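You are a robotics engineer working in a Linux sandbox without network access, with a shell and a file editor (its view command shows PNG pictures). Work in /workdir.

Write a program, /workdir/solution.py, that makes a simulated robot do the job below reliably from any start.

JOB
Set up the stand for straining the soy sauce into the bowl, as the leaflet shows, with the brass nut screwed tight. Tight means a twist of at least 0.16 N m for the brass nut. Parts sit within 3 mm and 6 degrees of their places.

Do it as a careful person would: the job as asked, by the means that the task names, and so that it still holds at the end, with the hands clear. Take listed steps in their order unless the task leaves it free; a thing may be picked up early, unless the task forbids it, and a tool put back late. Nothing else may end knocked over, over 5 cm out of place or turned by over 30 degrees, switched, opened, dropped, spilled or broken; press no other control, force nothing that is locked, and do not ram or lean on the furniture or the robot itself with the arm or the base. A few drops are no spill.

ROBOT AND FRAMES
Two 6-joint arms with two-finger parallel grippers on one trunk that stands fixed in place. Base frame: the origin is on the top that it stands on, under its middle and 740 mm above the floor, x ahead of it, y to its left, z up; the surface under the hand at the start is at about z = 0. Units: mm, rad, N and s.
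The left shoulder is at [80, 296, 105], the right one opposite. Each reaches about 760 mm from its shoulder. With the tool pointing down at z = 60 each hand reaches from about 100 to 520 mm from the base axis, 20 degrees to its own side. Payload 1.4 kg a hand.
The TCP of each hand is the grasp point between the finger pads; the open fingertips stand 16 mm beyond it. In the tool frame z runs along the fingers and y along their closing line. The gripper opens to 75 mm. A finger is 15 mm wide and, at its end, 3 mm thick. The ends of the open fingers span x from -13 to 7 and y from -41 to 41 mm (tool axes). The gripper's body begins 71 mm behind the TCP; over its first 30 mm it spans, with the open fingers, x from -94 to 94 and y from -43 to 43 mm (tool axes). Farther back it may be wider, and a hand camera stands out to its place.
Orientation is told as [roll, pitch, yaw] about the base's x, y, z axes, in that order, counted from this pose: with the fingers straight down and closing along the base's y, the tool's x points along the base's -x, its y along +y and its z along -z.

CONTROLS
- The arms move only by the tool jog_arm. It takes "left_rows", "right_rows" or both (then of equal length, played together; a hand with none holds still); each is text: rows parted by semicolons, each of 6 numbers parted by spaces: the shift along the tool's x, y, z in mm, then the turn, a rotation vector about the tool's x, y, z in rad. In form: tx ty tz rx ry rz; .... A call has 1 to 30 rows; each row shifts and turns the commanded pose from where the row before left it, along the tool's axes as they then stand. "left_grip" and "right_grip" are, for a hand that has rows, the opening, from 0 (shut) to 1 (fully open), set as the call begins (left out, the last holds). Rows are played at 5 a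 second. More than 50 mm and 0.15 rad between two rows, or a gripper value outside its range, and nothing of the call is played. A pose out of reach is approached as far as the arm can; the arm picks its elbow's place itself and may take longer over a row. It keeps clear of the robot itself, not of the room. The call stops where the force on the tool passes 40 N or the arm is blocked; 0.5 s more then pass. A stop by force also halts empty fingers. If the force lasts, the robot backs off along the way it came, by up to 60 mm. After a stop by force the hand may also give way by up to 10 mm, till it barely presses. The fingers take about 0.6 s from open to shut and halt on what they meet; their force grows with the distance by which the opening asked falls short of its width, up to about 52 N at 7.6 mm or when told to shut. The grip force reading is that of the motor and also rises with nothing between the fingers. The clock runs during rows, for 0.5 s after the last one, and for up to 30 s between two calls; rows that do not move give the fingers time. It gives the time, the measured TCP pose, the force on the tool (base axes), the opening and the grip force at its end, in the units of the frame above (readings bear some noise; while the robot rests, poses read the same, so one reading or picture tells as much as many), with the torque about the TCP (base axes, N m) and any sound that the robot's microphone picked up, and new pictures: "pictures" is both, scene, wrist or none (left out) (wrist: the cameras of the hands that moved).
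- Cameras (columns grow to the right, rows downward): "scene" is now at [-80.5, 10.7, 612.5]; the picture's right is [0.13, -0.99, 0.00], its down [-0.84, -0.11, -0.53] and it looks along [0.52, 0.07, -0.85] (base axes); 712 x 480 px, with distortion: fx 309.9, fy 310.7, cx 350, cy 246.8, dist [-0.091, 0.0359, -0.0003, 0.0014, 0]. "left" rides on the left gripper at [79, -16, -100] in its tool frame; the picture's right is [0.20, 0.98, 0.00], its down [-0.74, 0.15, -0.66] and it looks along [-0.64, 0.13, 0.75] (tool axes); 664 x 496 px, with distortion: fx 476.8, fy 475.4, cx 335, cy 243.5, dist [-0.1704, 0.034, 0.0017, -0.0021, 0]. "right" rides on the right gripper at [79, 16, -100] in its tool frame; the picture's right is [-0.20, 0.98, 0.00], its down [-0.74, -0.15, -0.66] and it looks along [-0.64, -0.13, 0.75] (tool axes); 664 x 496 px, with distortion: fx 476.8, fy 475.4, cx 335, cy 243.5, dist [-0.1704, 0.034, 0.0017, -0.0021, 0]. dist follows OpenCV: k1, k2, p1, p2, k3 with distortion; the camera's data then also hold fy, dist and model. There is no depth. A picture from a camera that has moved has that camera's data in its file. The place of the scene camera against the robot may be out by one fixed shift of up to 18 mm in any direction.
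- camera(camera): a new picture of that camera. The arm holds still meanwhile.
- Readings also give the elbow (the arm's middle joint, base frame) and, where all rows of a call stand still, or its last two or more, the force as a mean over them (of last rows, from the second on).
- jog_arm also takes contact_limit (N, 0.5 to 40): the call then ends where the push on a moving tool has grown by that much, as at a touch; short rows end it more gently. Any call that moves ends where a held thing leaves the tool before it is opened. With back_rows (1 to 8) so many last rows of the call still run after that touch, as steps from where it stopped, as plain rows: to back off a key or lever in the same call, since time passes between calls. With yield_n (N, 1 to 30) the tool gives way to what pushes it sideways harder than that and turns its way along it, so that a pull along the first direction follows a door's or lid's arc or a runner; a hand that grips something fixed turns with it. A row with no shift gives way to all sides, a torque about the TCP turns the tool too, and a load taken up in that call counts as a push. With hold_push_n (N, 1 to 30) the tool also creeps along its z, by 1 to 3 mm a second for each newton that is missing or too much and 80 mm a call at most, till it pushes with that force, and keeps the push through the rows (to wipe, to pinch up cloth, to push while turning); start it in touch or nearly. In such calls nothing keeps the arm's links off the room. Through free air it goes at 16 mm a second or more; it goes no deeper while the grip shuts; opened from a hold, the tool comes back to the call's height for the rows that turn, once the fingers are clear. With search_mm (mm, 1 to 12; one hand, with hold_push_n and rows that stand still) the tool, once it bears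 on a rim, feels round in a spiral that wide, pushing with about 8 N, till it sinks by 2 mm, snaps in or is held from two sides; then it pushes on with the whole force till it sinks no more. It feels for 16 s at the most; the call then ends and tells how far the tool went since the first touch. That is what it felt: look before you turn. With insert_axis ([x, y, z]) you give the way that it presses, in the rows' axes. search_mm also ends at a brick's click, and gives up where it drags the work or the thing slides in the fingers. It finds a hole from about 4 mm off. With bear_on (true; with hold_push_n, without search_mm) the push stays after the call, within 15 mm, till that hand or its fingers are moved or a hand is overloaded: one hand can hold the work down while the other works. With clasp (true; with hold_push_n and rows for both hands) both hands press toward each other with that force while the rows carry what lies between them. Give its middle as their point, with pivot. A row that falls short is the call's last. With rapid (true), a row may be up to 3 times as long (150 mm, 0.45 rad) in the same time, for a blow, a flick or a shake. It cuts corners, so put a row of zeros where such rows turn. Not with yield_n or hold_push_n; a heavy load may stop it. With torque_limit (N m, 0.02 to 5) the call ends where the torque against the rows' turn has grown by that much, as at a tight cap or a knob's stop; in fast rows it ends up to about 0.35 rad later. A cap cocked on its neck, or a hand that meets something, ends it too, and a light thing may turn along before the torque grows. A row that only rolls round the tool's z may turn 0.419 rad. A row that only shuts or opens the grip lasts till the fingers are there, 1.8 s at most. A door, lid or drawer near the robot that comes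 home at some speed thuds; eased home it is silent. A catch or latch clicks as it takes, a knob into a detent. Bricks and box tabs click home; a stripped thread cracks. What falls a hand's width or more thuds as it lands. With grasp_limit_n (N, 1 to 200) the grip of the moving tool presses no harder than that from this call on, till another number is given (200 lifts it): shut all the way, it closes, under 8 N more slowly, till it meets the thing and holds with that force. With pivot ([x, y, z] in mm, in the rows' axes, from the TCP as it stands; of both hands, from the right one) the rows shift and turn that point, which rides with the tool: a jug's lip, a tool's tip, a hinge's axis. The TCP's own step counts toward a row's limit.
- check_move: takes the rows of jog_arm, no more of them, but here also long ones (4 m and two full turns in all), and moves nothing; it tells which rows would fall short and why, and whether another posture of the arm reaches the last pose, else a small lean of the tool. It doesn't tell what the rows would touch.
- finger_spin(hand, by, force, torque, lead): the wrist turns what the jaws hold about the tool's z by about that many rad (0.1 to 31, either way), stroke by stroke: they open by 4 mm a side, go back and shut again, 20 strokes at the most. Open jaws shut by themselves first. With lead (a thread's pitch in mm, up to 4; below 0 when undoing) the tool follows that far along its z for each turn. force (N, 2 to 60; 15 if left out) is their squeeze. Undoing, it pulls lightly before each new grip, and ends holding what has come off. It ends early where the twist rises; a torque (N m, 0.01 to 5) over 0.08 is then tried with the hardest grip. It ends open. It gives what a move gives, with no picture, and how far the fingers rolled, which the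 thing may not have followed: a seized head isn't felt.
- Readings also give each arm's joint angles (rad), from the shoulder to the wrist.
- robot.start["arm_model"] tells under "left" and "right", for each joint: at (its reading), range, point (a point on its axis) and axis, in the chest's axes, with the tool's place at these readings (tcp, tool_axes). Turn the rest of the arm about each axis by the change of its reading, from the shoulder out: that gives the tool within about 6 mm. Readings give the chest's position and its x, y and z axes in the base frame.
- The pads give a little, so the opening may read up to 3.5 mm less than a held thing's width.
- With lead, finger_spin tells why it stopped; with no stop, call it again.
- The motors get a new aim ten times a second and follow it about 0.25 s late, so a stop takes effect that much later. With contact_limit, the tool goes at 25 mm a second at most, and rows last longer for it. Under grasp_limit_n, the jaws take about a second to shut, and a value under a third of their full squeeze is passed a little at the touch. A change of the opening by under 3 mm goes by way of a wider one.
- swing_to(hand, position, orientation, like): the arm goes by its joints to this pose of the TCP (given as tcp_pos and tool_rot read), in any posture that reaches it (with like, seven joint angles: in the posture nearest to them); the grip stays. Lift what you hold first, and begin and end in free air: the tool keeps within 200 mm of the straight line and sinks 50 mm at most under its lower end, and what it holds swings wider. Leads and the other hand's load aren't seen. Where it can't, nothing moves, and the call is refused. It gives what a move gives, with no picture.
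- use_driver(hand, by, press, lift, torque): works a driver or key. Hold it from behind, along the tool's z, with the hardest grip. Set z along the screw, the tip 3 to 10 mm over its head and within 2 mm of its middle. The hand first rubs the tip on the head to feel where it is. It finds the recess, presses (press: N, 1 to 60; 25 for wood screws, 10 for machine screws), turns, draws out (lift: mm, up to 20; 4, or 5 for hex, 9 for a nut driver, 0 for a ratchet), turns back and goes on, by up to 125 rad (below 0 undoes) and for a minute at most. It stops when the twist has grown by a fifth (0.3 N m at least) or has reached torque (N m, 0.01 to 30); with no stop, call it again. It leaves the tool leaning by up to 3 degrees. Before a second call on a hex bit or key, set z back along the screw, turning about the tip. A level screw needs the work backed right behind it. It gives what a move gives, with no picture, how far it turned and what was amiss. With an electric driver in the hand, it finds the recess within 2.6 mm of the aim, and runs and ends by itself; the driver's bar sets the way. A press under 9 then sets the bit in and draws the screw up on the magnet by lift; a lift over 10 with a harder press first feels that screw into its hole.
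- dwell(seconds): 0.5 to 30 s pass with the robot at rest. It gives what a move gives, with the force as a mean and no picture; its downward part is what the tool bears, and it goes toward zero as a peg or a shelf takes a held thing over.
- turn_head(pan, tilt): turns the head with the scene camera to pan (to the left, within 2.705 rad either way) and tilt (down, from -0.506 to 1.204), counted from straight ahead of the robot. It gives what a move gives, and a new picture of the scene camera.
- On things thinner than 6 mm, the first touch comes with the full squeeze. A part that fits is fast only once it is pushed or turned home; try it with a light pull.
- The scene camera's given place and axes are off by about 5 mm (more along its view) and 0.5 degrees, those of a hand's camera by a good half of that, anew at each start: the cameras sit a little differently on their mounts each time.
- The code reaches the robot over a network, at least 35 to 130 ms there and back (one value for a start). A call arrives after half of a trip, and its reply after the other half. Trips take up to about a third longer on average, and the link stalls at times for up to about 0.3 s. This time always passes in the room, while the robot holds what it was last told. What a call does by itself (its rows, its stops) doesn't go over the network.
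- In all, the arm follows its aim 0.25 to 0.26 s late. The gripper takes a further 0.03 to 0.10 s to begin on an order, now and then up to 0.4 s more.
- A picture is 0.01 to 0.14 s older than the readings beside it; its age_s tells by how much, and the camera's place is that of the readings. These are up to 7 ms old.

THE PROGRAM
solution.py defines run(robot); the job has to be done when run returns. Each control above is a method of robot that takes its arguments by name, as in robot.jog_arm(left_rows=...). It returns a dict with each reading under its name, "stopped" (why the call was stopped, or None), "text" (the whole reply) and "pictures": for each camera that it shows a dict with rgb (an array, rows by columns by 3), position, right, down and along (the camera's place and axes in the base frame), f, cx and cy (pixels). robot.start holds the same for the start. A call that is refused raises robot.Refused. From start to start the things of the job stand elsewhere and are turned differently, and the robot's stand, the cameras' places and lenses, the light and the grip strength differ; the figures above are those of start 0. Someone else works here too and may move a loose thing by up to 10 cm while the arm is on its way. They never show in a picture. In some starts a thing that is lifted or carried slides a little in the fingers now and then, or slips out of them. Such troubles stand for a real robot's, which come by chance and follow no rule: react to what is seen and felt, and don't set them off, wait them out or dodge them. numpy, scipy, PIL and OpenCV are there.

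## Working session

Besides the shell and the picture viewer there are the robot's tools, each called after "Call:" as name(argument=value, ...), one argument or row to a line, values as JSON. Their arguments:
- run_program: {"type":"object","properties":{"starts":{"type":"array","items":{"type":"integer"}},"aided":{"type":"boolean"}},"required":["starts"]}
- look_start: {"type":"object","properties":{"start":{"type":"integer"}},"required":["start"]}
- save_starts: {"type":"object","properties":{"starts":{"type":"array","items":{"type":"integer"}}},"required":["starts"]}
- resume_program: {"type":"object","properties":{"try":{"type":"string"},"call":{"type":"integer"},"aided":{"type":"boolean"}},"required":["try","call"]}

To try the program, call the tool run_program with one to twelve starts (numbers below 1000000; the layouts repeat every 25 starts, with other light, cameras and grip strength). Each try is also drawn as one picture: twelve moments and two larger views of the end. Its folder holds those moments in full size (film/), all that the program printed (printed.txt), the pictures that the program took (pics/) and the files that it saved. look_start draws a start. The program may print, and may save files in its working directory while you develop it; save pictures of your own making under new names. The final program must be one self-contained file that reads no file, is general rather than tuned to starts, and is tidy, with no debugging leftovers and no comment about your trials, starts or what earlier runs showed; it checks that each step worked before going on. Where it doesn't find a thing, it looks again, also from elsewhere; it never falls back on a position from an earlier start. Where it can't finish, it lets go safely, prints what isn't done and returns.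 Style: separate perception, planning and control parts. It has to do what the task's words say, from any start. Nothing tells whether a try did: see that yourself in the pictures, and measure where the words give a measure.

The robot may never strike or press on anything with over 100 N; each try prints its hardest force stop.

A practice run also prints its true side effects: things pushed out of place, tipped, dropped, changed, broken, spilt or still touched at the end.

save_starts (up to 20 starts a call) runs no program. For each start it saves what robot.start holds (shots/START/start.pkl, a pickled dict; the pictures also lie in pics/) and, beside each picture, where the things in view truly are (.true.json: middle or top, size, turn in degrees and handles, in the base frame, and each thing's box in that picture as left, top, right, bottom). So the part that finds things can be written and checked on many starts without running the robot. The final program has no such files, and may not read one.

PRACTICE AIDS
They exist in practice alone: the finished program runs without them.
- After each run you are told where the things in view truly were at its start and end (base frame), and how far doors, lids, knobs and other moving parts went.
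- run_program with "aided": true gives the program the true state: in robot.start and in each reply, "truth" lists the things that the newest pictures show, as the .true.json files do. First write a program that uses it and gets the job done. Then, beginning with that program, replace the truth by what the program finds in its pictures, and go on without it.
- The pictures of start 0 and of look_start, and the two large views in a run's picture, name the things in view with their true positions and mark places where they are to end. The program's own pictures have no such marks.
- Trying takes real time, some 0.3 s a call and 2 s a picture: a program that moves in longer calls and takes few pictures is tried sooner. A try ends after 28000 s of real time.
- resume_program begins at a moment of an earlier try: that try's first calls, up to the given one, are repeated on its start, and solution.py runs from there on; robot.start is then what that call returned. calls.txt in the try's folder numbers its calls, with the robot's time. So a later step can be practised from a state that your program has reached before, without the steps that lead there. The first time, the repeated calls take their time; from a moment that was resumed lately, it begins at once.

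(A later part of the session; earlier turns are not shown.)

```bash
cd /workdir && cat src/25_kit.py src/30_view.py
```

```text
# =============================================================================
# Models: the kit and the other things on the table
# =============================================================================

ROUND, SQUARE, PLAIN = circle(24), circle(4), circle(1)
SOCKET_X, RING_REACH, BASE_HEIGHT, BOARD_HEIGHT = 70.0, 105.0, 20.0, 8.0
POST_HOLDER = shift(85, -85, BOARD_HEIGHT)


@dataclass(eq=False)
class Kind:
    """What is known beforehand about one kind of thing."""
    solid: Solid
    symmetry: np.ndarray                         # poses that leave it looking the same
    rests: list = field(default_factory=lambda: [np.eye(4)])  # ways it can lie on a flat top
    pinches: list = field(default_factory=list)  # (pose with y along the jaws, width, steepest lean)
    mass: float = 0.0
    balance: tuple = (0.0, 0.0, 0.0)             # its centre of mass

    def centre(self, pose):
        return apply(pose, np.array([self.balance], float))[..., 0, :]

    @cached_property
    def resting_poses(self):
        """The ways it can lie with its centre over the origin, in steps of heading; the usual way first."""
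        groups = []
        for rest in self.rests:
            x, y, _ = self.centre(rest)
            lying = shift(-x, -y, -apply(rest, self.solid.vertices)[:, 2].min()) @ rest
            repeats = np.sum(self.symmetry[:, 2, 2] > 0.99) if abs(rest[2, 2]) > 0.9999 else 1
            headings = circle(24)[:24 // repeats] if self.pinches else turn(Z, np.linspace(-0.3, 0.3, 9))
            groups.append(headings @ lying)
        return groups


def leaned(*degrees):
    return [turn(Y, np.radians(angle)) for angle in degrees]


def across(width, heights, directions=PLAIN):
    """Pinches straight across a part's axis."""
    return [(shift(0, 0, height) @ direction, width, np.pi) for height in heights for direction in directions]


def cup_handle():
    half = np.array([(28, 1.5), (44, 1.5), (58, 9.3), (77, 9.3), (84.5, 1.5)])
    loop = np.vstack([half, half[::-1] * (1, -1)])
    return [wire(a, b, 42, 1.1) for a, b in zip(loop, loop[1:])]


BASE = Kind(Solid(
    box((-105, -75, 0), (105, 75, BASE_HEIGHT), "slate"),
    lathe([(8.3, 20), (16, 20), (16, 59), (10.1, 59), (8.3, 57.2)], sides=4).moved(shift(SOCKET_X, 0, 0)),
    tube(39.2, 35.6, 20, 23.1).moved(shift(SOCKET_X - RING_REACH, 0, 0))), PLAIN)
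GREEN_BOARD = Kind(Solid(
    box((-130, -130, 0), (130, 130, BOARD_HEIGHT), "pale green"),
    tube(14, 8.3, 0, 26, sides=4).moved(POST_HOLDER)), PLAIN)
BLUE_BOARD = Kind(Solid(
    box((-130, -130, 0), (130, 130, BOARD_HEIGHT), "blue"),
    tube(12, 6.5, BOARD_HEIGHT, 32).moved(shift(75, 70, 0))), PLAIN)
LEAFLET = Kind(Solid(box((0, -210, 0), (3, 210, 297), "white").moved(shift(-97, 0, 6) @ turn(Y, 0.52))), PLAIN)
TUB = Kind(Solid(
    box((-120, -95, 0), (120, 95, 70)),
    lathe([(0, 70), (60, 70), (45, 115), (0, 130)], "teal", 12)), circle(2))

BOWL = Kind(
    Solid(lathe([(0, 0), (33.4, 0), (41, 9.2), (45.2, 22.4), (48.2, 40.6), (48, 41.3), (47.5, 41.8), (46.6, 41.9),
                 (45.8, 41.5), (45.3, 40.7), (42.4, 22.8), (38.4, 11.2), (32, 6.8), (30.5, 5.2), (0, 5.2)], "white")),
    ROUND, leaned(0, 180),
    [(shift(0, 45.2, height) @ turn(X, -0.15) @ flip, 4.0, 0.55) for height in (27, 31) for flip in circle(2)],
    0.10, (0, 0, 16))
POST = Kind(
    Solid(lathe([(0, 0), (8, 0), (8, 40), (11, 40), (11, 86), (7, 86), (7, 189), (4, 192), (0, 192)], "steel", 4),
          lathe([(0, 192), (3.8, 192), (3.8, 209), (3, 210), (0, 210)], sides=16)),
    SQUARE, leaned(0, 87.5), across(14, range(105, 176, 14)), 0.30, (0, 0, 85))
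RING_ARM = Kind(
    Solid(tube(13, 7.3, 0, 44, "black", 4),
          tube(33.2, 25.3, 0, 5, "black").moved(shift(-RING_REACH, 0, 0)),
          box((-74, -8.9, 0), (-12, 8.9, 4.99), "black")),
    PLAIN, [np.eye(4), turn(Y, np.radians(163))] + [turn(Y, 0.19) @ turn(X, side * np.pi / 2) for side in (1, -1)],
    across(26, (22, 28, 34), SQUARE), 0.07, (-38, 0, 13))
FUNNEL = Kind(
    Solid(lathe([(3, 0), (5.9, 0), (5.9, 27.3), (24.4, 51.4), (24.4, 59.2), (29, 59.2), (29, 77.4), (26.7, 77.4),
                 (26.7, 62.3), (23.6, 62.3), (23.2, 52), (3, 28)], "steel")),
    ROUND, leaned(0, 69, 180), across(58, (66, 69)), 0.05, (0, 0, 55))
DISC = Kind(
    Solid(tube(25.2, 21.4, 0, 3.2, "steel"),
          lathe([(0, 1), (21.4, 1), (21.4, 1.5), (3, 1.5), (3, 18), (0, 18)], "steel"),
          lathe([(0, 17.8), (6.8, 17.8), (6.8, 30.3), (0, 30.3)], "red", 20)),
    ROUND, leaned(0, 124), across(13.6, (21, 24)), 0.02, (0, 0, 7))
SPACER = Kind(
    Solid(tube(12, 7.4, 0, 20, "red", 4)),
    products(SQUARE, [np.eye(4), shift(0, 0, 20) @ turn(Y, np.pi)]), leaned(0, 90), across(24, (7, 10, 13)),
    0.01, (0, 0, 10))
NUT = Kind(
    Solid(lathe([(4.3, 0), (7.2, 0), (7.2, 4.9), (14.3, 4.9), (14.3, 17), (4.3, 17)], "yellow", 32)),
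    ROUND, leaned(0, 35, 90, 180), across(29, (9, 11, 13)), 0.06, (0, 0, 10))
CUP = Kind(
    Solid(lathe([(0, 0), (24.3, 0), (24.3, 26.1), (29.1, 26.1), (29.1, 44.3), (26.8, 44.3), (26.8, 29),
                 (23.6, 29), (23.0, 2.5), (0, 2.5)], "steel"), *cup_handle()),
    PLAIN, leaned(0, 180) + [turn(X, side * 1.39) for side in (1, -1)], across(58, (33, 36), ROUND),
    0.05, (4, 0, 24))
BASKET = Kind(
    Solid(lathe([(0, 0), (24.9, 0), (24.9, 33.6), (22.4, 33.6), (22.4, 2.5), (0, 2.5)], "green")),
    ROUND, leaned(0, 90, 180), across(50, (17, 22, 25)), 0.02, (0, 0, 14))

FURNITURE = {"base": BASE, "green board": GREEN_BOARD, "blue board": BLUE_BOARD, "leaflet": LEAFLET, "tub": TUB}
FLAT_SOLIDS = (GREEN_BOARD.solid, BLUE_BOARD.solid, BASE.solid)


@dataclass
class Step:
    """One step of the leaflet: a part goes straight down onto its seat."""
    part: str
    kind: Kind
    host: str            # the thing that carries it
    seat: np.ndarray     # its pose in the host's axes
    travel: float        # from first touch to the seat
    play: float          # how far off the seat's axis it can end up


STEPS = [
    Step("bowl", BOWL, "base", shift(SOCKET_X - RING_REACH, 0, BASE_HEIGHT), 4, 1.5),
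    Step("post", POST, "base", shift(SOCKET_X, 0, BASE_HEIGHT), 39, 0.3),
    Step("lower arm", RING_ARM, "post", shift(0, 0, 86), 124, 0.3),
    Step("funnel", FUNNEL, "lower arm", shift(-RING_REACH, 0, 5 - 59.2), 59, 0.7),
    Step("gauze disc", DISC, "funnel", shift(0, 0, 62.3), 15, 1.0),
    Step("spacer", SPACER, "post", shift(0, 0, 130), 80, 0.3),
    Step("upper arm", RING_ARM, "post", shift(0, 0, 150), 60, 0.3),
    Step("nut", NUT, "post", shift(0, 0, 194), 16, 0.3),
    Step("cup", CUP, "upper arm", shift(-RING_REACH, 0, 5 - 26.1) @ turn(Z, -np.pi / 2), 26, 0.7),
    Step("basket", BASKET, "cup", shift(0, 0, 29), 15, 1.2),
]
# =============================================================================
# Perception: pictures
# =============================================================================

def ramp(values, zero, one):
    return np.clip((values - zero) / (one - zero), 0, 1)


class View:
    """One picture with its lens: projection, edges and colours."""

    def __init__(self, picture):
        self.picture, self.rgb = picture, picture["rgb"]
        self.size = np.array(self.rgb.shape[1::-1])
        self.focal = np.array([picture["f"], picture["fy"]])
        self.centre = np.array([picture["cx"], picture["cy"]])
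        self.distortion = np.array(picture["dist"], float)
        self.told_pose = shift(*picture["position"])
        self.told_pose[:3, :3] = Rotation.from_matrix(
            np.array([picture["right"], picture["down"], picture["along"]]).T).as_matrix()
        self.smooth = 16 * np.sqrt(cv2.GaussianBlur(self.rgb.astype(np.float32), (0, 0), 0.7) + 8)
        self.covered = np.zeros(self.rgb.shape[:2], bool)
        self.white = np.ones(3, np.float32)
        self.colour_maps = {}

    def project(self, points):
        flat = points[..., :2] / np.maximum(points[..., 2:], 1e-3)
        square = np.minimum((flat * flat).sum(-1, keepdims=True), 2.2)
        k1, k2, p1, p2, k3 = self.distortion
        bent = (flat * (1 + square * (k1 + square * (k2 + square * k3)))
                + 2 * flat[..., :1] * flat[..., 1:] * [p1, p2] + (square + 2 * flat * flat) * [p2, p1])
        return bent * self.focal + self.centre

    def rays(self, pixels):
        matrix = np.array([[self.focal[0], 0, self.centre[0]], [0, self.focal[1], self.centre[1]], [0, 0, 1]])
        flat = cv2.undistortPointsIter(np.array(pixels, float).reshape(-1, 1, 2), matrix, self.distortion,
                                       None, None, (cv2.TERM_CRITERIA_COUNT, 20, 0))[:, 0]
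        return np.c_[flat, np.ones(len(flat))]

    def lookup(self, image, pixels):
        index = np.clip(np.round(pixels), 0, self.size - 1).astype(int)
        return image[index[..., 1], index[..., 0]]

    def shows(self, points, border=4):
        """Which points (camera axes) fall on the uncovered picture."""
        pixels = self.project(points)
        return ((norm(points[:, :2]) < 1.48 * points[:, 2]) & (points[:, 2] > 20) & (pixels > border).all(1)
                & (pixels < self.size - 1 - border).all(1) & ~self.lookup(self.covered, pixels))

    def silhouette(self, solid, pose, grow=0):
        """The pixels that a solid covers, widened by some pixels."""
        mask = np.zeros(self.covered.shape, np.uint8)
        corners = apply(pose, solid.vertices)[solid.faces[solid.facing(inverse(pose)[:3, 3])]]
        corners = corners[(corners[..., 2] > 10).all(1)]
        rims = corners[:, :, None] + (np.roll(corners, -1, 1) - corners)[:, :, None] * np.arange(3)[:, None] / 3
        for polygon in np.clip(self.project(rims.reshape(-1, 9, 3)), -4000, 4000):
            cv2.fillPoly(mask, [np.round(polygon).astype(np.int32)], 1)
        return cv2.dilate(mask, cv2.getStructuringElement(cv2.MORPH_ELLIPSE, (2 * grow + 1,) * 2)) > 0

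    def contour(self, pose, points, directions):
        """Pixels and normals of contour points, and how a step of the pose moves each pixel."""
        seen = apply(pose, points)
        pixels = self.project(seen)
        gradients = (self.project(seen[:, None] + 0.01 * pose[:3, :3].T) - pixels[:, None]) / 0.01
        tangents = unit((gradients * directions[..., None]).sum(1))
        gradients = np.swapaxes(gradients, 1, 2)
        motion = np.concatenate([gradients, np.cross(points[:, None], gradients)], 2)
        return pixels, np.c_[tangents[:, 1], -tangents[:, 0]], motion

    def edges(self, pixels, normals, reach):
        """The four clearest edges across each normal: their offsets, and strengths from 0 to 1."""
        offsets = np.arange(-reach - 1, reach + 1.25, 0.5)
        centres = pixels[:, None] + offsets[:, None] * normals[:, None]
        tangents = np.c_[-normals[:, 1], normals[:, 0]]
        grid = centres[:, None] + np.array([-1.5, 0, 1.5])[:, None, None] * tangents[:, None, None]
        lines = cv2.remap(self.smooth, grid.reshape(-1, len(offsets), 2).astype(np.float32), None, cv2.INTER_CUBIC,
                          borderMode=cv2.BORDER_REPLICATE).reshape(len(pixels), 3, -1, 3)
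        mean = lines.mean(1)
        rise = norm(mean[:, 2:] - mean[:, :-2])
        before, here, after = rise[:, :-2], rise[:, 1:-1], rise[:, 2:]
        peak = (here >= before) & (here > after) & ~self.lookup(self.covered, centres[:, 2:-2])
        places = offsets[2:-2] + 0.25 * peak * (before - after) / np.minimum(before - 2 * here + after, -1e-6)
        clarity = peak * np.maximum(here - norm(lines[:, 2, 2:-2] - lines[:, 0, 2:-2]) * 2 / 3 - 0.8, 0)
        best = np.argsort(-clarity, 1)[:, :4]
        return np.take_along_axis(places, best, 1), np.take_along_axis(clarity / (clarity + 4), best, 1)

    @cached_property
    def edge_maps(self):
        """For eight directions, how well each pixel suits an edge with that normal."""
        dx, dy = (cv2.Sobel(self.smooth, cv2.CV_32F, i, 1 - i) / 8 for i in (1, 0))
        xx, xy, yy = (dx * dx).sum(2), (dx * dy).sum(2), (dy * dy).sum(2)
        clarity = np.maximum(np.sqrt(xx + yy) - 0.8, 0) * ~self.covered
        angle = np.arctan2(2 * xy, xx - yy) / 2
        maps = []
        for index in range(8):
            suited = (clarity / (clarity + 4) * np.cos(angle - index * np.pi / 8) ** 16).astype(np.float32)
            suited = cv2.GaussianBlur(cv2.dilate(suited, np.ones((3, 3))), (0, 0), 1.5)
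            maps.append(suited - cv2.GaussianBlur(suited, (0, 0), 10))
        return np.stack(maps, -1)

    def shrunk(self, factor):
        """The same view with fewer pixels."""
        size = tuple(np.round(self.size * factor).astype(int).tolist())
        scale = size / self.size
        (cx, cy), (f, fy) = (self.centre + 0.5) * scale - 0.5, self.focal * scale
        small = View(dict(self.picture, rgb=cv2.resize(self.rgb, size, interpolation=cv2.INTER_AREA),
                          f=f, fy=fy, cx=cx, cy=cy))
        small.covered = cv2.resize(self.covered.astype(np.uint8), size, interpolation=cv2.INTER_NEAREST) > 0
        small.white = self.white
        return small

    def daylight(self):
        """The camera's colour cast, taken from the bright things in this picture."""
        pixels = self.rgb[::4, ::4].reshape(-1, 3).astype(np.float32)
        pixels = pixels[pixels.max(1) < 250]
        bright = pixels[pixels.min(1) >= np.percentile(pixels.min(1), 70)]
        return np.median(bright / bright.mean(1, keepdims=True), 0)

    @cached_property
    def tints(self):
        """The channels divided by their mean, their range, and the brightness relative to the picture's."""
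        balanced = cv2.GaussianBlur(self.rgb.astype(np.float32), (0, 0), 0.6) / self.white
        level = balanced.mean(2)
        shares = np.moveaxis(balanced / (level + 6)[..., None], 2, 0)
        return *shares, np.ptp(shares, axis=0), level / np.percentile(level[~self.covered], 60)

    def colour(self, name):
        """How well each pixel suits a named colour, from 0 to 1."""
        if name not in self.colour_maps:
            self.colour_maps[name] = (COLOURS[name](*self.tints) * ~self.covered).astype(np.float32)
        return self.colour_maps[name]


COLOURS = {
    "red": lambda r, g, b, vivid, light: ramp(r - g, 0.5, 0.85) * ramp(g - b, 0.5, 0.35),
    "yellow": lambda r, g, b, vivid, light: ramp(g - b, 0.42, 0.62) * ramp(r - g, -0.1, 0.1),
    "green": lambda r, g, b, vivid, light: ramp(g - np.maximum(r, b), 0.3, 0.5),
    "pale green": lambda r, g, b, vivid, light: ramp(g - r, 0.14, 0.22) * ramp(g - b, 0.08, 0.16),
    "blue": lambda r, g, b, vivid, light: ramp(b - r, 0.22, 0.35) * ramp(b - g, 0.1, 0.18),
    "teal": lambda r, g, b, vivid, light: ramp(g - r, 0.3, 0.42) * ramp(abs(g - b), 0.16, 0.1),
    "wood": lambda r, g, b, vivid, light: ramp(r - g, 0.1, 0.17) * ramp(g - b, 0.1, 0.17) * ramp(light, 0.4, 0.55),
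    "white": lambda r, g, b, vivid, light: ramp(vivid, 0.22, 0.12) * ramp(light, 0.9, 1.15),
    "black": lambda r, g, b, vivid, light: ramp(vivid, 0.5, 0.3) * ramp(light, 0.45, 0.3),
    "slate": lambda r, g, b, vivid, light: ramp(vivid, 0.2, 0.1) * ramp(light, 0.9, 0.72),
    "steel": lambda r, g, b, vivid, light: ramp(vivid, 0.28, 0.16) * ramp(light, 0.15, 0.27) * ramp(light, 1.3, 1.0),
}
```

```bash
cd /workdir && cat src/32_fit.py src/34_belief.py
```

```text
# =============================================================================
# Perception: fitting outlines to a picture
# =============================================================================

def visible_outline(view, solid, pose, others, spacing):
    """The contour points of a solid that neither it nor any other (solid, pose) hides."""
    points, directions = solid.outline(pose, spacing / view.focal[0])
    seen = apply(pose, points)
    keep = view.shows(seen)
    for blocker, place in [(solid, pose), *others]:
        keep[keep] = ~blocker.hides(place, seen[keep])
    return points[keep], directions[keep]


def direction_bins(normals):
    return np.round(np.arctan2(normals[:, 1], normals[:, 0]) * 8 / np.pi).astype(int) % 8


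class Fit:
    """Moves some solids, within a joint Gaussian prior, till their outlines lie on a picture's edges.

    Poses are in the camera's axes.  The result is `step` (six numbers a solid, in its own axes),
    the `information` that the picture holds on it, and each solid's `support`.
    """

    def __init__(self, view, solids, poses, prior, others=()):
        self.view, self.solids, self.start, self.prior, self.others = view, solids, poses, prior, list(others)
        self.step = np.zeros(len(prior))
        self.information = np.zeros_like(prior)
        self.support = np.zeros(len(solids))
        self.trace()

    @property
    def poses(self):
        return self.start @ from_step(self.step.reshape(-1, 6))

    def trace(self):
        """Pick the contour points that can be seen from the present poses."""
        placed = list(zip(self.solids, self.poses))
        self.outlines = []
        for index, (solid, pose) in enumerate(placed):
            size = solid.radius * self.view.focal[0] / norm(apply(pose, solid.middle[None])[0])
            rest = placed[:index] + placed[index + 1:] + self.others
            self.outlines.append(visible_outline(self.view, solid, pose, rest, np.clip(size / 12, 2.5, 8)))
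        self.counts = np.array([len(points) for points, _ in self.outlines])
        self.owners = np.repeat(np.arange(len(placed)), self.counts)

    def contours(self):
        parts = [self.view.contour(pose, *outline) for pose, outline in zip(self.poses, self.outlines)]
        pixels, normals, own_motion = (np.concatenate(column) for column in zip(*parts))
        motion = np.zeros((len(pixels), 2, len(self.solids), 6))
        motion[np.arange(len(pixels)), :, self.owners] = own_motion
        return pixels, normals, motion.reshape(len(pixels), 2, -1)

    def search(self):
        """Likely steps, found by random trials that close in on the best ones."""
        pixels, normals, motion = (array[::1 + len(self.owners) // 260] for array in self.contours())
        values, vectors = np.linalg.eigh(self.prior)
        root = vectors * np.sqrt(np.maximum(values, 0))
        _, sizes, modes = np.linalg.svd((motion @ root).reshape(-1, len(root)), full_matrices=False)
        sizes = sizes[:10] / np.sqrt(len(pixels))
        basis = root @ modes[:10].T
        if sizes[0] < 1.5:
            return [self.step]
        moves = np.moveaxis(motion @ basis, (0, 1, 2), (2, 0, 1)).astype(np.float32)
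        maps, bins, (width, height) = self.view.edge_maps.ravel(), direction_bins(normals), self.view.size

        def scores(trials):
            trials = trials.astype(np.float32)
            columns = np.clip(trials @ moves[0] + np.float32(pixels[:, 0] + 0.5), 0, width - 1).astype(np.int32)
            rows = np.clip(trials @ moves[1] + np.float32(pixels[:, 1] + 0.5), 0, height - 1).astype(np.int32)
            return maps[(rows * width + columns) * 8 + bins].sum(1) - 0.25 * (trials ** 2).sum(1)

        random = np.random.default_rng(0)
        batches = int(np.clip(np.prod(1 + sizes[:3]) / 100, 1, 10))
        trials = random.normal(size=(batches, 2000, len(sizes))) * 1.2
        marks = np.concatenate([scores(batch) for batch in trials])
        leaders = np.vstack([np.zeros(len(sizes)), trials.reshape(-1, len(sizes))[np.argsort(-marks)[:23]]])
        for reach in (4, 3, 2.5, 2, 1.5, 1):
            jitter = random.normal(size=(len(leaders), 100, len(sizes))) * np.minimum(reach / sizes / 2, 0.8)
            jitter[:, 0] = 0
            trials = leaders[:, None] + jitter
            marks = scores(trials.reshape(-1, len(sizes))).reshape(len(leaders), -1)
            leaders = trials[np.arange(len(leaders)), marks.argmax(1)]
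        chosen = []
        for leader in leaders[np.argsort(-marks.max(1))[:8]]:
            if len(chosen) < 3 and all(norm((leader - other) * sizes) > 3 for other in chosen):
                chosen.append(leader)
        return [basis @ leader for leader in chosen]

    def settle(self, widths):
        """Soft matching of contour points to nearby edges, with a shrinking capture width (pixels)."""
        if len(self.owners) < 8:
            return -np.inf
        stiffness = np.linalg.inv(self.prior)
        for width in widths:
            pixels, normals, motion = self.contours()
            slopes = (motion * normals[..., None]).sum(1)
            offsets, strengths = self.view.edges(pixels, normals, int(2.5 * width + 2))
            change = np.zeros_like(self.step)
            for _ in range(3):
                likeness = strengths * np.exp(-0.5 * ((offsets - (slopes @ change)[:, None]) / width) ** 2)
                shares = likeness / (likeness.sum(1, keepdims=True) + 0.15)
                self.information = slopes.T @ (slopes * shares.sum(1)[:, None]) / (1.5 * width) ** 2
                pull = slopes.T @ (shares * offsets).sum(1) / (1.5 * width) ** 2
                change = np.linalg.solve(self.information + stiffness, pull - stiffness @ self.step)
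            self.step = self.step + change
        hits = np.minimum(2 * likeness.max(1), 1)
        self.support = np.bincount(self.owners, hits, len(self.solids)) / np.maximum(self.counts, 1)
        return hits.sum() - 0.5 * self.step @ stiffness @ self.step

    def solve(self, tries=3):
        if len(self.owners) < 8:
            return self
        starts = self.search()[:tries]
        if len(starts) > 1:
            results = []
            for self.step in starts:
                results.append((self.settle((2.0, 1.3, 0.9)), self.step))
            starts = [max(results, key=lambda result: result[0])[1]]
        self.step = starts[0]
        self.trace()
        self.settle((2.0, 1.4, 1.0))
        self.trace()
        self.settle((0.8, 0.6))
        return self
# =============================================================================
# Perception: what is believed about the arms, the cameras and the things
# =============================================================================

class Filter:
    """An extended Kalman filter whose state grows by blocks of six numbers."""

    def __init__(self):
        self.mean, self.covariance = np.zeros(0), np.zeros((0, 0))

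    def add(self, covariance, mean=0.0):
        block = slice(len(self.mean), len(self.mean) + 6)
        self.mean, self.covariance = np.pad(self.mean, (0, 6)), np.pad(self.covariance, (0, 6))
        self.fade(block, 0.0, covariance)
        self.mean[block] = mean
        return block

    def fade(self, block, kept, covariance):
        """Keep a share of what is known about a block, and fill up with fresh uncertainty."""
        self.mean[block] *= kept
        self.covariance[block] *= kept
        self.covariance[:, block] *= kept
        self.covariance[block, block] += (1 - kept ** 2) * covariance

    def linearise(self, poses_of):
        """Some poses at the present mean, and the slopes of their steps over the state."""
        size = len(self.mean)
        poses = poses_of(self.mean + 1e-5 * np.eye(size + 1, size, -1))
        return poses[0], to_step(inverse(poses[0]) @ poses[1:]).reshape(size, -1).T / 1e-5

    def absorb(self, poses_of, noise, fit):
        """Take in a fit that began from this filter's prediction."""
        before = self.mean
        for _ in range(3):
            poses, slopes = self.linearise(poses_of)
            prior = slopes @ self.covariance @ slopes.T + noise
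            predicted = to_step(inverse(fit.start) @ poses).ravel() + slopes @ (before - self.mean)
            blend = np.linalg.inv(np.eye(len(prior)) + fit.information @ prior)
            pull = np.linalg.solve(fit.prior, fit.step) + fit.information @ (fit.step - predicted)
            self.mean = before + self.covariance @ slopes.T @ blend @ pull
        gain = self.covariance @ slopes.T
        self.covariance = self.covariance - gain @ blend @ fit.information @ gain.T
        self.covariance = (self.covariance + self.covariance.T) / 2


class Arm:
    """Where an arm and its camera truly are, given what its motors read."""
    STRAY = spread(0.6, 0.002)

    def __init__(self, belief, side):
        self.belief, self.side = belief, side
        self.foot = belief.add(spread(7, 0.012))
        self.offsets = belief.add(spread(0.015, 0.04))
        self.backlash = belief.add(spread(0.001, 0.001), (0.0047, 0.0009, 0.0005, 0.0008, 0.003, 0.003))
        self.flex = belief.add(spread(0.001, 0.003), (0, 0.0007, 0.001, 0.0075, 0.006, 0.003))
        self.mount = belief.add(spread((1.5, 1.5, 3), 0.004))
        self.stray = belief.add(self.STRAY)
        self.joints, self.lag, self.opening = np.zeros(6), np.zeros(6), FULL_OPENING
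        self.load = None

    def note(self, joints, lag, opening):
        """Take in new readings; lag tells from -1 to 1 on which side of its command each joint rests."""
        self.belief.fade(self.stray, np.exp(-abs(joints - self.joints).max() / 0.3), self.STRAY)
        self.joints, self.lag, self.opening = joints, lag, opening

    def load_torques(self, joints):
        if self.load is None:
            return np.zeros_like(joints)
        balance = apply(self.load.anchor, np.array([self.load.kind.balance]))
        return tool_torques(joints, balance, -GRAVITY * self.load.kind.mass * UP)

    def bends(self, state, joints, lag):
        """The true joint angles less the read ones."""
        torques = weight_torques(joints) + self.load_torques(joints)
        return state[..., self.offsets] + state[..., self.backlash] * lag + state[..., self.flex] * torques

    def base(self, state=None):
        state = self.belief.mean if state is None else state
        return ARM_FEET[self.side] @ from_step(state[..., self.foot])

    def pose(self, state=None):
        """The true pose of the tool."""
        state = self.belief.mean if state is None else state
        joints = self.joints + self.bends(state, self.joints, self.lag)
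        return self.base(state) @ tool_pose(joints) @ from_step(state[..., self.stray])

    def lens(self, state=None):
        """The camera's pose in tool axes."""
        state = self.belief.mean if state is None else state
        return CAMERA_MOUNTS[self.side] @ from_step(state[..., self.mount])

    def camera(self, state=None):
        return self.pose(state) @ self.lens(state)

    def joints_for(self, tools, lag=0.0):
        """The readings at which the tool would truly have these poses."""
        joints = solve_joints(inverse(self.base()) @ tools)
        return joints - self.bends(self.belief.mean, joints, lag)

    def links_at(self, joints):
        """The true poses of the links at these readings."""
        return self.base() @ link_poses(joints + self.bends(self.belief.mean, joints, 0.0))

    def spheres(self):
        """Centres and radii of spheres round the whole arm as it stands."""
        links = self.links_at(self.joints)
        centres, radii = hand_spheres(self.side, round(self.opening))
        arm = [apply(links[link], np.array([centre], float))[0] for link, centre, _ in ARM_SPHERES]
        return np.vstack([arm, apply(self.pose(), centres)]), np.r_[[r for _, _, r in ARM_SPHERES], radii]


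class Head:
    """Where the scene camera truly is, given where it is told to be."""
    STRAY = spread(0.3, 0.002)

    def __init__(self, belief):
        self.belief, self.told = belief, np.eye(4)
        self.foot = belief.add(spread(8, 0.002))
        self.mount = belief.add(spread((3, 3, 5), 0.008))
        self.stray = belief.add(self.STRAY)

    def note(self, told):
        self.belief.fade(self.stray, np.exp(-norm(to_step(inverse(self.told) @ told)[3:]) / 0.1), self.STRAY)
        self.told = told

    def camera(self, state=None):
        state = self.belief.mean if state is None else state
        return from_step(state[..., self.foot]) @ self.told @ from_step(state[..., self.mount] + state[..., self.stray])


class Body:
    """A thing on the table, in a hand, or seated on another thing."""

    def __init__(self, belief, kind):
        self.belief, self.kind, self.solid = belief, kind, kind.solid
        self.block = belief.add(np.eye(6))
        self.carrier, self.anchor = None, np.eye(4)
        self.trusted = False

    def put(self, carrier, pose, covariance):
        """Forget what was known: the thing is near this pose in its carrier's axes (None: the table's)."""
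        self.carrier, self.anchor = carrier, pose
        self.belief.fade(self.block, 0.0, covariance)

    def relative(self, state=None):
        state = self.belief.mean if state is None else state
        return self.anchor @ from_step(state[..., self.block])

    def pose(self, state=None):
        return self.relative(state) if self.carrier is None else self.carrier.pose(state) @ self.relative(state)
```

```bash
cd /workdir && cat src/36_world.py src/38_find.py src/50_control.py
```

```text
class World:
    """All that is believed, and the ways in which pictures change it."""

    def __init__(self):
        self.belief = Filter()
        self.arms = {side: Arm(self.belief, side) for side in SIDES}
        self.head = Head(self.belief)
        self.bodies = []
        self.white = {}

    def add(self, kind):
        self.bodies.append(Body(self.belief, kind))
        return self.bodies[-1]

    def view(self, name, picture):
        """A picture with the robot's own parts masked out."""
        view = View(picture)
        view.source = self.arms.get(name, self.head)
        self.recall(view)
        seen = inverse(view.source.camera())
        mask = np.zeros(view.covered.shape, np.uint8)
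        for arm in self.arms.values():
            centres, radii = arm.spheres()
            own = arm is view.source
            fingers = inverse(arm.lens()) if own else seen @ arm.pose()
            mask[view.silhouette(finger_solid(arm.opening), fingers, 3)] = 1
            if own:
                mask[view.project(apply(fingers, np.array([(7.0, 0, -62)])))[0, 1].astype(int) - 25:] = 1
                continue
            for centre, radius in zip(apply(seen, centres[radii > 5]), radii[radii > 5]):
                if centre[2] > radius and norm(centre[:2]) < 1.6 * centre[2]:
                    pixel = view.project(centre).astype(int).tolist()
                    cv2.circle(mask, pixel, int(radius / centre[2] * view.focal[0]) + 2, 1, -1)
        view.covered = mask > 0
        view.white = self.white.setdefault(name, view.daylight())
        return view

    def top_at(self, spots):
        """The height of the table, board or base at each spot."""
        heights = np.zeros(len(spots))
        for body in self.bodies:
            if body.solid in FLAT_SOLIDS:
                slab = body.solid.pieces[0]
                inside = slab.distance(apply(inverse(body.pose()), np.c_[spots, np.full(len(spots), 4.0)])) < 0
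                heights[inside] = slab.vertices[:, 2].max()
        return heights

    def is_open(self, spots, skip=()):
        """Which spots are in front of the leaflet and not taken by the robot or by a known thing."""
        free = norm(spots) > 65
        for foot in ARM_FEET.values():
            free &= (abs(spots - foot[:2, 3]) > FOOT_PLATE).any(1)
        for body in self.bodies:
            if body in skip or body.solid in FLAT_SOLIDS or body.carrier is not None:
                continue
            if body.kind is LEAFLET:
                x, y, _ = apply(inverse(body.pose()), np.c_[spots, np.zeros(len(spots))]).T
                free &= (x < body.solid.low[0]) | ((abs(y) > body.solid.high[1]) & (x < 0))
            else:
                hull = ConvexHull(apply(body.pose(), body.solid.vertices)[:, :2]).equations
                free &= (spots @ hull[:, :2].T + hull[:, 2]).max(1) > (-12 if body.kind in (RING_ARM, POST) else 5)
        return free

    def recall(self, view):
        """Turn the believed scene camera to where it was for a picture."""
        if view.source is self.head:
            self.head.note(view.told_pose)

    def placed(self, view, skip=()):
        """Solids and their poses in a camera's axes, for all things but some."""
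        seen = inverse(view.source.camera())
        return [(body.solid, seen @ body.pose()) for body in self.bodies if body not in skip]

    def in_view(self, view, body):
        points = apply(inverse(view.source.camera()) @ body.pose(), body.solid.cloud)
        return view.shows(points).sum() >= 5

    def register(self, view, bodies, needed=0.45):
        """Fit things to a picture and learn from those that it bears out.  Returns each one's support."""
        self.recall(view)
        bodies = [body for body in bodies if self.in_view(view, body)]
        verdict = {}
        while bodies:
            def poses_of(state):
                return inverse(view.source.camera(state))[..., None, :, :] @ np.stack([b.pose(state) for b in bodies], -3)

            poses, slopes = self.belief.linearise(poses_of)
            noise = np.zeros((len(slopes),) * 2)
            for index, (body, pose) in enumerate(zip(bodies, poses)):
                noise[6 * index:6 * index + 6, 6 * index:6 * index + 6] = fit_noise(view, body.solid, pose)
            prior = slopes @ self.belief.covariance @ slopes.T + noise
            fit = Fit(view, [body.solid for body in bodies], poses, prior, self.placed(view, bodies)).solve()
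            verdict.update({body: support for body, support, count in zip(bodies, fit.support, fit.counts) if count >= 25})
            good = (fit.support >= needed) & (fit.counts >= 10)
            if good.all():
                self.belief.absorb(poses_of, noise, fit)
                break
            bodies = list(itertools.compress(bodies, good))
        return verdict


def fit_noise(view, solid, pose):
    """What a fitted pose is off by however many edges bear it out: blur and the model's own errors."""
    middle = apply(pose, solid.middle[None])[0]
    across = 0.08 + 0.12 * norm(middle) / view.focal[0]
    ray = pose[:3, :3].T @ unit(middle)
    noise = spread(across, across / solid.radius)
    noise[:3, :3] += np.outer(ray, ray) * (across * norm(middle) / solid.radius) ** 2
    about = adjoint(shift(*solid.middle))
    return about @ noise @ about.T
# =============================================================================
# Perception: finding things
# =============================================================================

TABLE_SHAPE = (220, 90)
TABLE_GRID = np.stack(np.meshgrid(np.arange(TABLE_SHAPE[1]), np.arange(TABLE_SHAPE[0]) - 110), -1).reshape(-1, 2) * 8.0


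@dataclass
class Sighting:
    score: float
    pose: np.ndarray


def resting_spread(kind, pose):
    """How far a sighted thing may be from its resting pose: loose parts can lie tilted on an edge."""
    upright = spread((4, 4, 3), (0.1, 0.1, 0.12)) if kind.pinches else spread((8, 8, 0.3), (0.002, 0.002, 0.04))
    middle = apply(pose, kind.solid.middle[None])[0]
    carry = adjoint(inverse(pose) @ shift(*middle))
    return carry @ upright @ carry.T


def facing_patches(view, solid, pose):
    """Pixels of a solid's coloured patches that face the camera, by colour."""
    points, normals, colours, _ = solid.patches
    seen = apply(pose, points)
    keep = ((normals @ pose[:3, :3].T * unit(seen)).sum(1) < -0.25) & view.shows(seen)
    keep[keep] = ~solid.hides(pose, seen[keep])
    return {name: view.project(seen[keep & (colours == name)]) for name in np.unique(colours[keep])}


def colour_match(view, patches, moves=np.zeros((1, 2))):
    shares = [view.lookup(view.colour(name), pixels[:40] + moves[:, None] if len(pixels) < 40 else
                          pixels[::len(pixels) // 20] + moves[:, None]).mean(1) for name, pixels in patches.items()]
    return np.mean(shares, 0) if shares else np.zeros(len(moves))


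def colour_marks(world, view, kind):
    """For each spot of the table, how much a picture shows a patch of a thing's colour and size there."""
    seen, solid = inverse(view.source.camera()), kind.solid
    colour = view.colour(solid.colours[solid.colours != ""][-1]).copy()
    for body in world.bodies:
        if body.kind in (TUB, BASE) and kind.pinches:
            colour[view.silhouette(body.solid, seen @ body.pose(), 1)] *= 0.3
    points = apply(seen, np.c_[TABLE_GRID, np.full(len(TABLE_GRID), solid.middle[2] + 4)])
    pixels, sums = view.project(points), cv2.integral(colour)
    half = np.sort(solid.high - solid.low)[1] / 2 * view.focal[0] / np.maximum(points[:, 2:], 20)

    def mean_within(reach):
        (left, top), (right, bottom) = (np.clip(pixels + way * reach + 1, 0, view.size).astype(int).T for way in (-1, 1))
        total = sums[bottom, right] - sums[top, right] - sums[bottom, left] + sums[top, left]
        return total / np.maximum((right - left) * (bottom - top), 1)

    return (mean_within(0.8 * half) - mean_within(1.8 * half)) * view.shows(points)


def table_spots(world, views):
    """Which spots of the grid lie on the table: those within the hull of all the wood and boards seen."""
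    wood = np.zeros(len(TABLE_GRID), bool)
    for view in views:
        points = apply(inverse(view.told_pose), np.c_[TABLE_GRID, np.zeros(len(TABLE_GRID))])
        wood |= view.shows(points) & (view.lookup(cv2.blur(view.colour("wood"), (7, 7)), view.project(points)) > 0.7)
    wood |= world.top_at(TABLE_GRID) > 0
    count, labels = cv2.connectedComponents(wood.reshape(TABLE_SHAPE).astype(np.uint8))
    largest = np.bincount(labels.ravel(), minlength=2)[1:].argmax() + 1
    hull = ConvexHull(TABLE_GRID[labels.ravel() == largest]).equations
    return -(TABLE_GRID @ hull[:, :2].T + hull[:, 2]).max(1)


def likely_spots(world, views, kind, skip, count):
    """The free spots that best match a thing's colour, each with the view that shows it most fully."""
    marks = []
    for view in views:
        world.recall(view)
        marks.append(colour_marks(world, view, kind))
    marks = np.max(marks, 0) * (world.is_open(TABLE_GRID, skip) & (world.table_depth > 0) if kind.pinches else 1)
    for _ in range(count):
        if marks.max() < 0.02:
            return
        spot = TABLE_GRID[marks.argmax()]
        marks[norm(TABLE_GRID - spot) < max(kind.solid.radius, 30)] = 0
        yield spot, clearest_view(views, spot, kind.solid.radius)


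def clearest_view(views, spot, radius):
    points = apply(shift(*spot, 15) @ circle(12), np.array([(radius, 0, 0), (radius / 2, 0, 0)])).reshape(-1, 3)
    seen = [apply(inverse(view.told_pose), points) for view in views]
    return views[np.argmax([view.shows(ring).mean() + 0.1 * unit(ring)[:, 2].mean() for view, ring in zip(views, seen)])]


def guesses_near(world, view, kind, spot, reach, groups):
    """Resting poses within reach of a spot, scored by how the picture's edges and colours suit them."""
    camera, solid = view.source.camera(), kind.solid
    place = shift(*spot, world.top_at(spot[None])[0] if kind.pinches else 0.0)
    scale = view.focal[0] / norm(place[:3, 3] + solid.middle[2] * UP - camera[:3, 3])
    factor = min(1.0, 38 / (scale * solid.radius))
    small = view.shrunk(factor) if factor < 0.9 else view
    span = reach * scale * small.size[0] / view.size[0]
    moves = np.stack(np.meshgrid(*[np.arange(-span, span + 1, 1.5)] * 2), -1).reshape(-1, 2)
    width, height = small.size
    guesses = []
    for unusual, group in enumerate(kind.resting_poses[:groups]):
        for pose in place @ group:
            seen = inverse(camera) @ pose
            outline = visible_outline(small, solid, seen, (), 2.5)
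            if len(outline[0]) < 12:
                continue
            pixels, normals, _ = small.contour(seen, *outline)
            columns, rows = (np.clip(pixels[:, axis] + moves[:, axis, None] + 0.5, 0, last).astype(np.int32)
                             for axis, last in enumerate((width - 1, height - 1)))
            edges = small.edge_maps.ravel()[(rows * width + columns) * 8 + direction_bins(normals)]
            marks = 3 * edges.sum(1) / (len(pixels) + 10) + 0.5 * colour_match(small, facing_patches(small, solid, seen), moves)
            middle = apply(pose, solid.middle[None])[0]
            pixel = small.project(apply(seen, solid.middle[None])[0]) + moves[marks.argmax()]
            ray = camera[:3, :3] @ small.rays(pixel)[0]
            moved = camera[:3, 3] + ray * (middle[2] - camera[2, 3]) / ray[2] - middle
            guesses.append(Sighting(marks.max() - 0.05 * bool(unusual), shift(*moved) @ pose))
    return guesses


def examine(world, view, kind, guess, skip):
    """Refine a guess at full resolution and score it anew."""
    camera, solid = view.source.camera(), kind.solid
    seen = inverse(camera) @ guess.pose
    prior = resting_spread(kind, guess.pose)
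    blockers = [(other, pose) for other, pose in world.placed(view, skip) if other not in FLAT_SOLIDS]
    fit = Fit(view, [solid], seen[None], prior, blockers).solve(tries=1)
    if fit.counts[0] < 12:
        return Sighting(0.0, guess.pose)
    pixels, normals, _ = fit.contours()
    standout = view.lookup(view.edge_maps, pixels)[np.arange(len(pixels)), direction_bins(normals)].mean()
    edges = (0.6 * fit.support[0] + 1.4 * standout) * fit.counts[0] / (fit.counts[0] + 10)
    unlikely = 0.003 * fit.step @ np.linalg.solve(prior, fit.step) + 0.04 * (tilt_of(guess.pose) > 0.1)
    colours = colour_match(view, facing_patches(view, solid, fit.poses[0]))[0]
    cloud = apply(fit.poses[0], solid.cloud)
    taken = max([(other.distance(apply(inverse(pose), cloud)) < 3).mean() for other, pose in blockers], default=0)
    return Sighting(edges + 0.4 * colours - unlikely - 2 * max(taken - 0.1, 0), camera @ fit.poses[0])


def sight(world, view, kind, spot, reach, skip=(), groups=None, tries=3):
    """The best-fitting pose of a thing near a spot; groups limits how many ways of lying are tried."""
    world.recall(view)
    guesses = sorted(guesses_near(world, view, kind, spot, reach, groups), key=lambda guess: -guess.score)
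    guesses = [guess for guess in guesses[:tries] if guess.score > max(0.3, guesses[0].score - 0.3)]
    sightings = [examine(world, view, kind, guess, skip) for guess in guesses]
    return max(sightings, key=lambda sighting: sighting.score, default=Sighting(0.0, shift(*spot, 0)))


def find(world, views, kind, skip=()):
    """The best sighting of a thing anywhere in some views: first as it usually stands, then in any way."""
    best = Sighting(0.0, np.eye(4))
    for groups in (1, None):
        for spot, view in likely_spots(world, views, kind, skip, 8):
            sighting = sight(world, view, kind, spot, max(20, 0.6 * kind.solid.radius * (kind is not CUP)), skip, groups)
            best = max(best, sighting, key=lambda each: each.score)
            if best.score > 1.0:
                break
        if best.score > 0.85:
            break
    return best
# =============================================================================
# Control: soft joints with friction
# =============================================================================

STIFFNESS = np.array([80.0, 80.0, 80.0, 10.0, 10.0, 10.0])                # N m / rad
DRY_FRICTION = np.array([0.0053, 0.007, 0.008, 0.009, 0.010, 0.012])      # rad of lag
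LOAD_FRICTION = np.array([0.0, 0.0018, 0.0019, 0.010, 0.006, 0.0])        # rad of lag per N m carried
ROW_LIMIT = np.array([48.0, 0.145])                                       # mm and rad a row


def step_sizes(joints):
    """The shift and the turn of the tool between successive postures."""
    poses = tool_pose(joints)
    return norm(to_step(inverse(poses[:-1]) @ poses[1:]).reshape(-1, 2, 3))


def paced(corners, pace, eased=True):
    """Postures along a path of straight joint moves, one for each row; pace is a share of the top speed."""
    share = np.linspace(0, 1, 12, endpoint=False)[:, None]
    dense = np.vstack([a + (b - a) * share for a, b in zip(corners, corners[1:])] + [corners[-1]])
    time = np.r_[0, np.cumsum((step_sizes(dense) / (pace * ROW_LIMIT)).max(1) + 1e-9)]
    rows = np.ones(int(np.ceil(time[-1])))
    if eased:
        rows = np.r_[0.5, rows[1:], 0.6, 0.3, 0.1]
    marks = np.cumsum(rows) / rows.sum() * time[-1]
    return np.stack([np.interp(marks, time, column) for column in dense.T], 1)


class Hand:
    """Drives one arm: leads each joint by its friction and its load, so that it comes to rest where wanted."""

    def __init__(self, rig, arm):
        self.rig, self.arm, self.side = rig, arm, arm.side
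        self.command = read_joints(rig.reply, self.side)
        self.way = np.zeros(6)
        self.learnt = np.zeros((2, 6))

    def note(self, reply):
        joints = read_joints(reply, self.side)
        lag = np.clip((joints - self.command) / self.friction(joints), -1, 1)
        self.arm.note(joints, lag, reply[self.side + "_gripper_width"])

    def friction(self, joints):
        return DRY_FRICTION + LOAD_FRICTION * abs(weight_torques(joints))

    def commands_for(self, path, force, twist):
        """Joint commands that follow a path while the tool pushes with a force and a twist about the vertical."""
        ways = []
        for change in np.diff(np.vstack([self.arm.joints, path]), axis=0):
            self.way = np.where(abs(change) > 0.0008, np.sign(change), self.way)
            ways.append(self.way)
        ways = np.array(ways)
        torques = tool_torques(path, np.zeros(3), force) - self.arm.load_torques(path)
        return path + ways * self.friction(path) + np.where(ways > 0, *self.learnt) + torques / STIFFNESS

    def rows_for(self, commands):
        """The rows of jog_arm for joint commands, split where they are too long, and the command after each."""
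        corners = np.vstack([self.command, commands])
        splits = np.ceil((step_sizes(corners) / ROW_LIMIT).max(1) + 1e-6).astype(int)
        commands = np.vstack([np.linspace(a, b, n + 1)[1:] for a, b, n in zip(corners, corners[1:], splits)])
        poses = tool_pose(np.vstack([self.command, commands]))
        return [" ".join(f"{value:.5f}" for value in row) for row in to_step(inverse(poses[:-1]) @ poses[1:])], commands

    def send(self, commands, opening=None, **options):
        rows, commands = self.rows_for(commands)
        if opening is not None:
            options[self.side + "_grip"] = float(np.clip(opening / FULL_OPENING, 0, 1))
        for first in range(0, len(rows), 30):
            self.command = commands[first:first + 30][-1]
            reply = self.rig.call("jog_arm", **{self.side + "_rows": ";".join(rows[first:first + 30])}, **options)
            if reply["stopped"]:
                self.resync()
                raise Setback(f"the {self.side} arm was stopped: {reply['stopped']}")

    def resync(self):
        """Command the arm to where it stands, so that the command is known again."""
        reply = self.rig.reply
        self.command, self.way = self.arm.joints, np.zeros(6)
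        pose = ARM_FEET[self.side] @ tool_pose(self.command) @ inverse(DOWN)
        self.rig.call("swing_to", hand=self.side, position=pose[:3, 3].tolist(),
                      orientation=Rotation.from_matrix(pose[:3, :3]).as_euler("xyz").tolist(),
                      like=reply[self.side + "_joint angles"])

    def follow(self, path, force=np.zeros(3), twist=0.0, **options):
        self.send(self.commands_for(path, force, twist), **options)


class Rig:
    """The robot's controls; every reply is passed on to the world's beliefs."""

    def __init__(self, robot, world):
        self.robot, self.world, self.reply = robot, world, robot.start
        self.hands = {side: Hand(self, arm) for side, arm in world.arms.items()}
        for hand in self.hands.values():
            hand.note(self.reply)

    def call(self, control, **arguments):
        reply = getattr(self.robot, control)(**arguments)
        if "left_joint angles" in reply:
            self.reply = reply
            for hand in self.hands.values():
                hand.note(reply)
        return reply

    def picture(self, name):
        return self.world.view(name, self.call("camera", camera=name)["pictures"][name])
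```

```bash
cd /workdir && cat dev/tru.py dev/x_play.py dev/t_ekf.py dev/t_find.py build.py
```

```text
from sol import *
import pickle,glob,json,time
from mont import mont
np.set_printoptions(precision=2,suppress=True,linewidth=170)
KN={'catch bowl':BOWL,'square post':POST,'ring arm':RING_ARM,'steel funnel':FUNNEL,'gauze disc':DISC,'red spacer':SPACER,'strainer cup':CUP,'seed basket':BASKET,'brass nut':NUT,'blue board':BLUE_BOARD,'green board':GREEN_BOARD,'slate base':BASE,'washing tub':TUB,'straining stand leaflet':LEAFLET}
def survey_log(s): return pickle.load(open(glob.glob(f'/workdir/runs/01[12]_start{s}/log.pkl')[0],'rb'))
def truth(L):
    out={}
    for e in L:
        for t in e['rep'].get('truth',[]):
            if t['name'] in KN: out[(t['name'],round(t['centre'][0]/30) if t['name']=='ring arm' else 0,round(t['centre'][1]/30) if t['name']=='ring arm' else 0)]=t
    return list(out.values())
def tpose(t):
    k=KN[t['name']]; yaw=np.radians(t['yaw']+(0 if k in(CUP,TUB) else 90))
    return shift(*t['centre'])@turn(Z,yaw)@shift(*-(k.solid.middle if k not in (TUB,LEAFLET) else np.array([0,0,t['centre'][2]])))
STARTS=[s for s in range(25) if s!=17]
def overlay(view,cam,items,scale=1,col=(255,0,255),im=None):
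    if im is None: im=cv2.resize(view.rgb[...,::-1],None,fx=scale,fy=scale,interpolation=cv2.INTER_CUBIC)
    C=inverse(cam)
    for i,(s,M) in enumerate(items):
        P,_=s.outline(C@M,3/view.focal[0]/scale**.5); Xc=apply(C@M,P); Xc=Xc[view.shows(Xc)]
        for s2,M2 in items: Xc=Xc[~s2.hides(C@M2,Xc)]
        for u in (view.project(Xc)+.5)*scale-.5: cv2.circle(im,(int(u[0]*16),int(u[1]*16)),9,col,-1,cv2.LINE_AA,4)
    return im
import pickle
def run(robot):
    W=World(); R=Rig(robot,W); f=open('play.pkl','wb')
    for h in R.hands.values():
        h.resync(); q=h.arm.joints; h.follow(paced([q,q-[0,.6,0,0,0,0],PARKED],.9))
    h=R.hands['right']
    q0=solve_joints(inverse(ARM_FEET['right'])@shift(300,-40,170)@turn(Z,.75)@turn(Y,-.2)@DOWN); print(q0,weight_torques(q0))
    h.follow(paced([h.arm.joints,q0],.8))
    for d in ([1,0,0,2,0,0],[0,1,0,0,2,0],[0,0,1,0,0,2]):
        d=np.array(d)*1e-3; big=2.2 if d[0]==0 else 1
        d[1:3]*=big*.8
        h.send(np.array([q0-d*40]*2))
        for k in list(range(-12,21,4))+list(range(16,-21,-4))+list(range(-16,9,4)):
            h.send(np.array([q0+d*k]*2)); r=robot.camera(camera='right')
            pickle.dump(dict(d=d,k=k,cmd=h.command,q=h.arm.joints,pic=r['pictures']['right'],rep={a:b for a,b in R.reply.items() if a!='pictures'}),f); f.flush()
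from tru import *
import basic as B, sys
L=pickle.load(open('/workdir/runs/008_start0/log.pkl','rb'))
W=World(); rng=np.random.default_rng(1)
NM={}
for t in truth(survey_log(0)):
    k=KN[t['name']]; b=W.add(k); b.name=t['name']; b.true=tpose(t)
    sd=spread((8,8,.3),(.002,.002,.03)) if k in FURNITURE.values() else spread((3,3,3),(.06,.06,.1))
    if k in (LEAFLET,): sd=spread((8,8,2),(.01,.02,.03))
    b.put(None,b.true@from_step(np.sqrt(np.diag(sd))*rng.normal(size=6)*.7),sd); b.trusted=k in (BASE,GREEN_BOARD,BLUE_BOARD,LEAFLET)
cmd={}; ims=[]; n=0
for i,e in enumerate(L):
    r=e['rep']
    if 'cmd' in e: cmd[e['side']]=B.ik(e['side'],*e['cmd'])
    for s in SIDES:
        q=read_joints(r,s); W.arms[s].note(q,np.clip((q-cmd.get(s,q))/.012,-1,1),r[s+'_gripper_width'])
    for name,p in r.get('pictures',{}).items():
        t0=time.time(); v=W.view(name,p); c0=v.source.camera(); t1=time.time()
        res=W.register(v,[b for b in W.bodies if b.trusted]); c1=v.source.camera(); t2=time.time()
        out=' '.join(f'{b.name.split()[-1][:4]}:{s:.2f}' for b,s in res.items())+' |'
        if name!='scene':
            for b in W.bodies:
                if not b.trusted and b.kind is not TUB:
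                    for b,s in W.register(v,[b],.55).items():
                        out+=f' {b.name.split()[-1][:4]}:{s:.2f}'; b.trusted=s>.55
        print(i,name,to_step(inverse(c0)@c1)*[1,1,1,1e3,1e3,1e3],f'{t1-t0:.2f} {t2-t1:.2f}',out)
        im=overlay(v,v.source.camera(),[(b.solid,b.pose()) for b in W.bodies]); im[v.covered]=im[v.covered]//2+np.uint8([60,0,0]); ims.append(im)
for b in W.bodies: print(b.name,to_step(b.pose()@shift(*b.solid.middle))[:3]-to_step(b.true@shift(*b.solid.middle))[:3],to_step(inverse(b.true)@b.pose())[3:])
for s,a in W.arms.items(): print(s,*[W.belief.mean[getattr(a,k)]*([1,1,1,1e3,1e3,1e3] if k in('foot','mount') else 1e3) for k in('foot','offsets','backlash','flex','mount')],sep='\n  ')
pickle.dump(ims,open('/tmp/ims.pkl','wb'))
mont([ims[k] for k in (1,5,8,14,20,34,38,44,50)],'../view/m1.png',3,.8)
b=[b for b in W.bodies if b.kind is LEAFLET][0]; print(to_step(inverse(shift(1.5,0.3,0)@b.true)@b.pose()@shift(-96,0,1)@turn(Y,.47)))
pickle.dump(W,open('/tmp/W.pkl','wb')) if 0 else None
from tru import *
import sys
NAME={v:k for k,v in KN.items()}
def mid(k,P): return k.centre(P)
def survey(s,show=True):
    L=survey_log(s); W=World(); TR=truth(L); V=[]; T0=time.time()
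    for e in L[4:7]:
        r=e['rep']
        for sd in SIDES: W.arms[sd].note(read_joints(r,sd),np.zeros(6),r[sd+'_gripper_width'])
        V.append(r['pictures']['scene'])
    V=[W.view('scene',p) for p in V]; out=[]
    for k in [BASE,GREEN_BOARD,BLUE_BOARD,LEAFLET,TUB,POST,BOWL,SPACER,DISC,NUT,BASKET,RING_ARM,RING_ARM,FUNNEL,CUP]:
        t0=time.time()
        if k is LEAFLET:
            sp=W.bodies[0].pose()[:2,3]+(250,-170); g=sight(W,clearest_view(V,sp,200),k,sp,150)
        elif k is POST: g=Sighting(1,W.bodies[1].pose()@POST_HOLDER)
        else: g=find(W,V,k)
        d,t=min([(norm(mid(k,g.pose)-mid(k,tpose(t))),t) for t in TR if KN[t['name']] is k],default=(-1,None),key=lambda a:a[0])
        dy=(to_step(inverse(tpose(t))@g.pose)[5] if t and k in(RING_ARM,CUP,GREEN_BOARD,BLUE_BOARD,BASE) else 0)
        out.append(f'{NAME[k].split()[-1][:4]} {g.score:.2f}/{d:.0f}'+(f'/t{tilt_of(g.pose):.1f}' if tilt_of(g.pose)>.25 else '')+(f'/y{dy:.1f}' if abs(dy)>.15 else '')+('!!' if d>30 else ''))
        b=W.add(k); b.put(None,g.pose,resting_spread(k,g.pose))
        if k is LEAFLET:
            for v in V: W.register(v,W.bodies)
            W.table_depth=table_spots(W,V)
    if show: print(s,f'{time.time()-T0:.0f}s',' '.join(out),flush=True)
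    return W,V
if __name__=='__main__':
    for s in map(int,sys.argv[1:]): survey(s)
import glob,sys
src='\n\n'.join(open(f).read() for f in sorted(glob.glob('/workdir/src/*.py')))
open('/workdir/dev/sol.py','w').write(src)
if len(sys.argv)>1:
    if sys.argv[1]=='final': open('/workdir/solution.py','w').write(src)
    else: open('/workdir/solution.py','w').write(src+'\n\n'+'\n\n'.join(open(f).read() for f in sys.argv[1:]))
```

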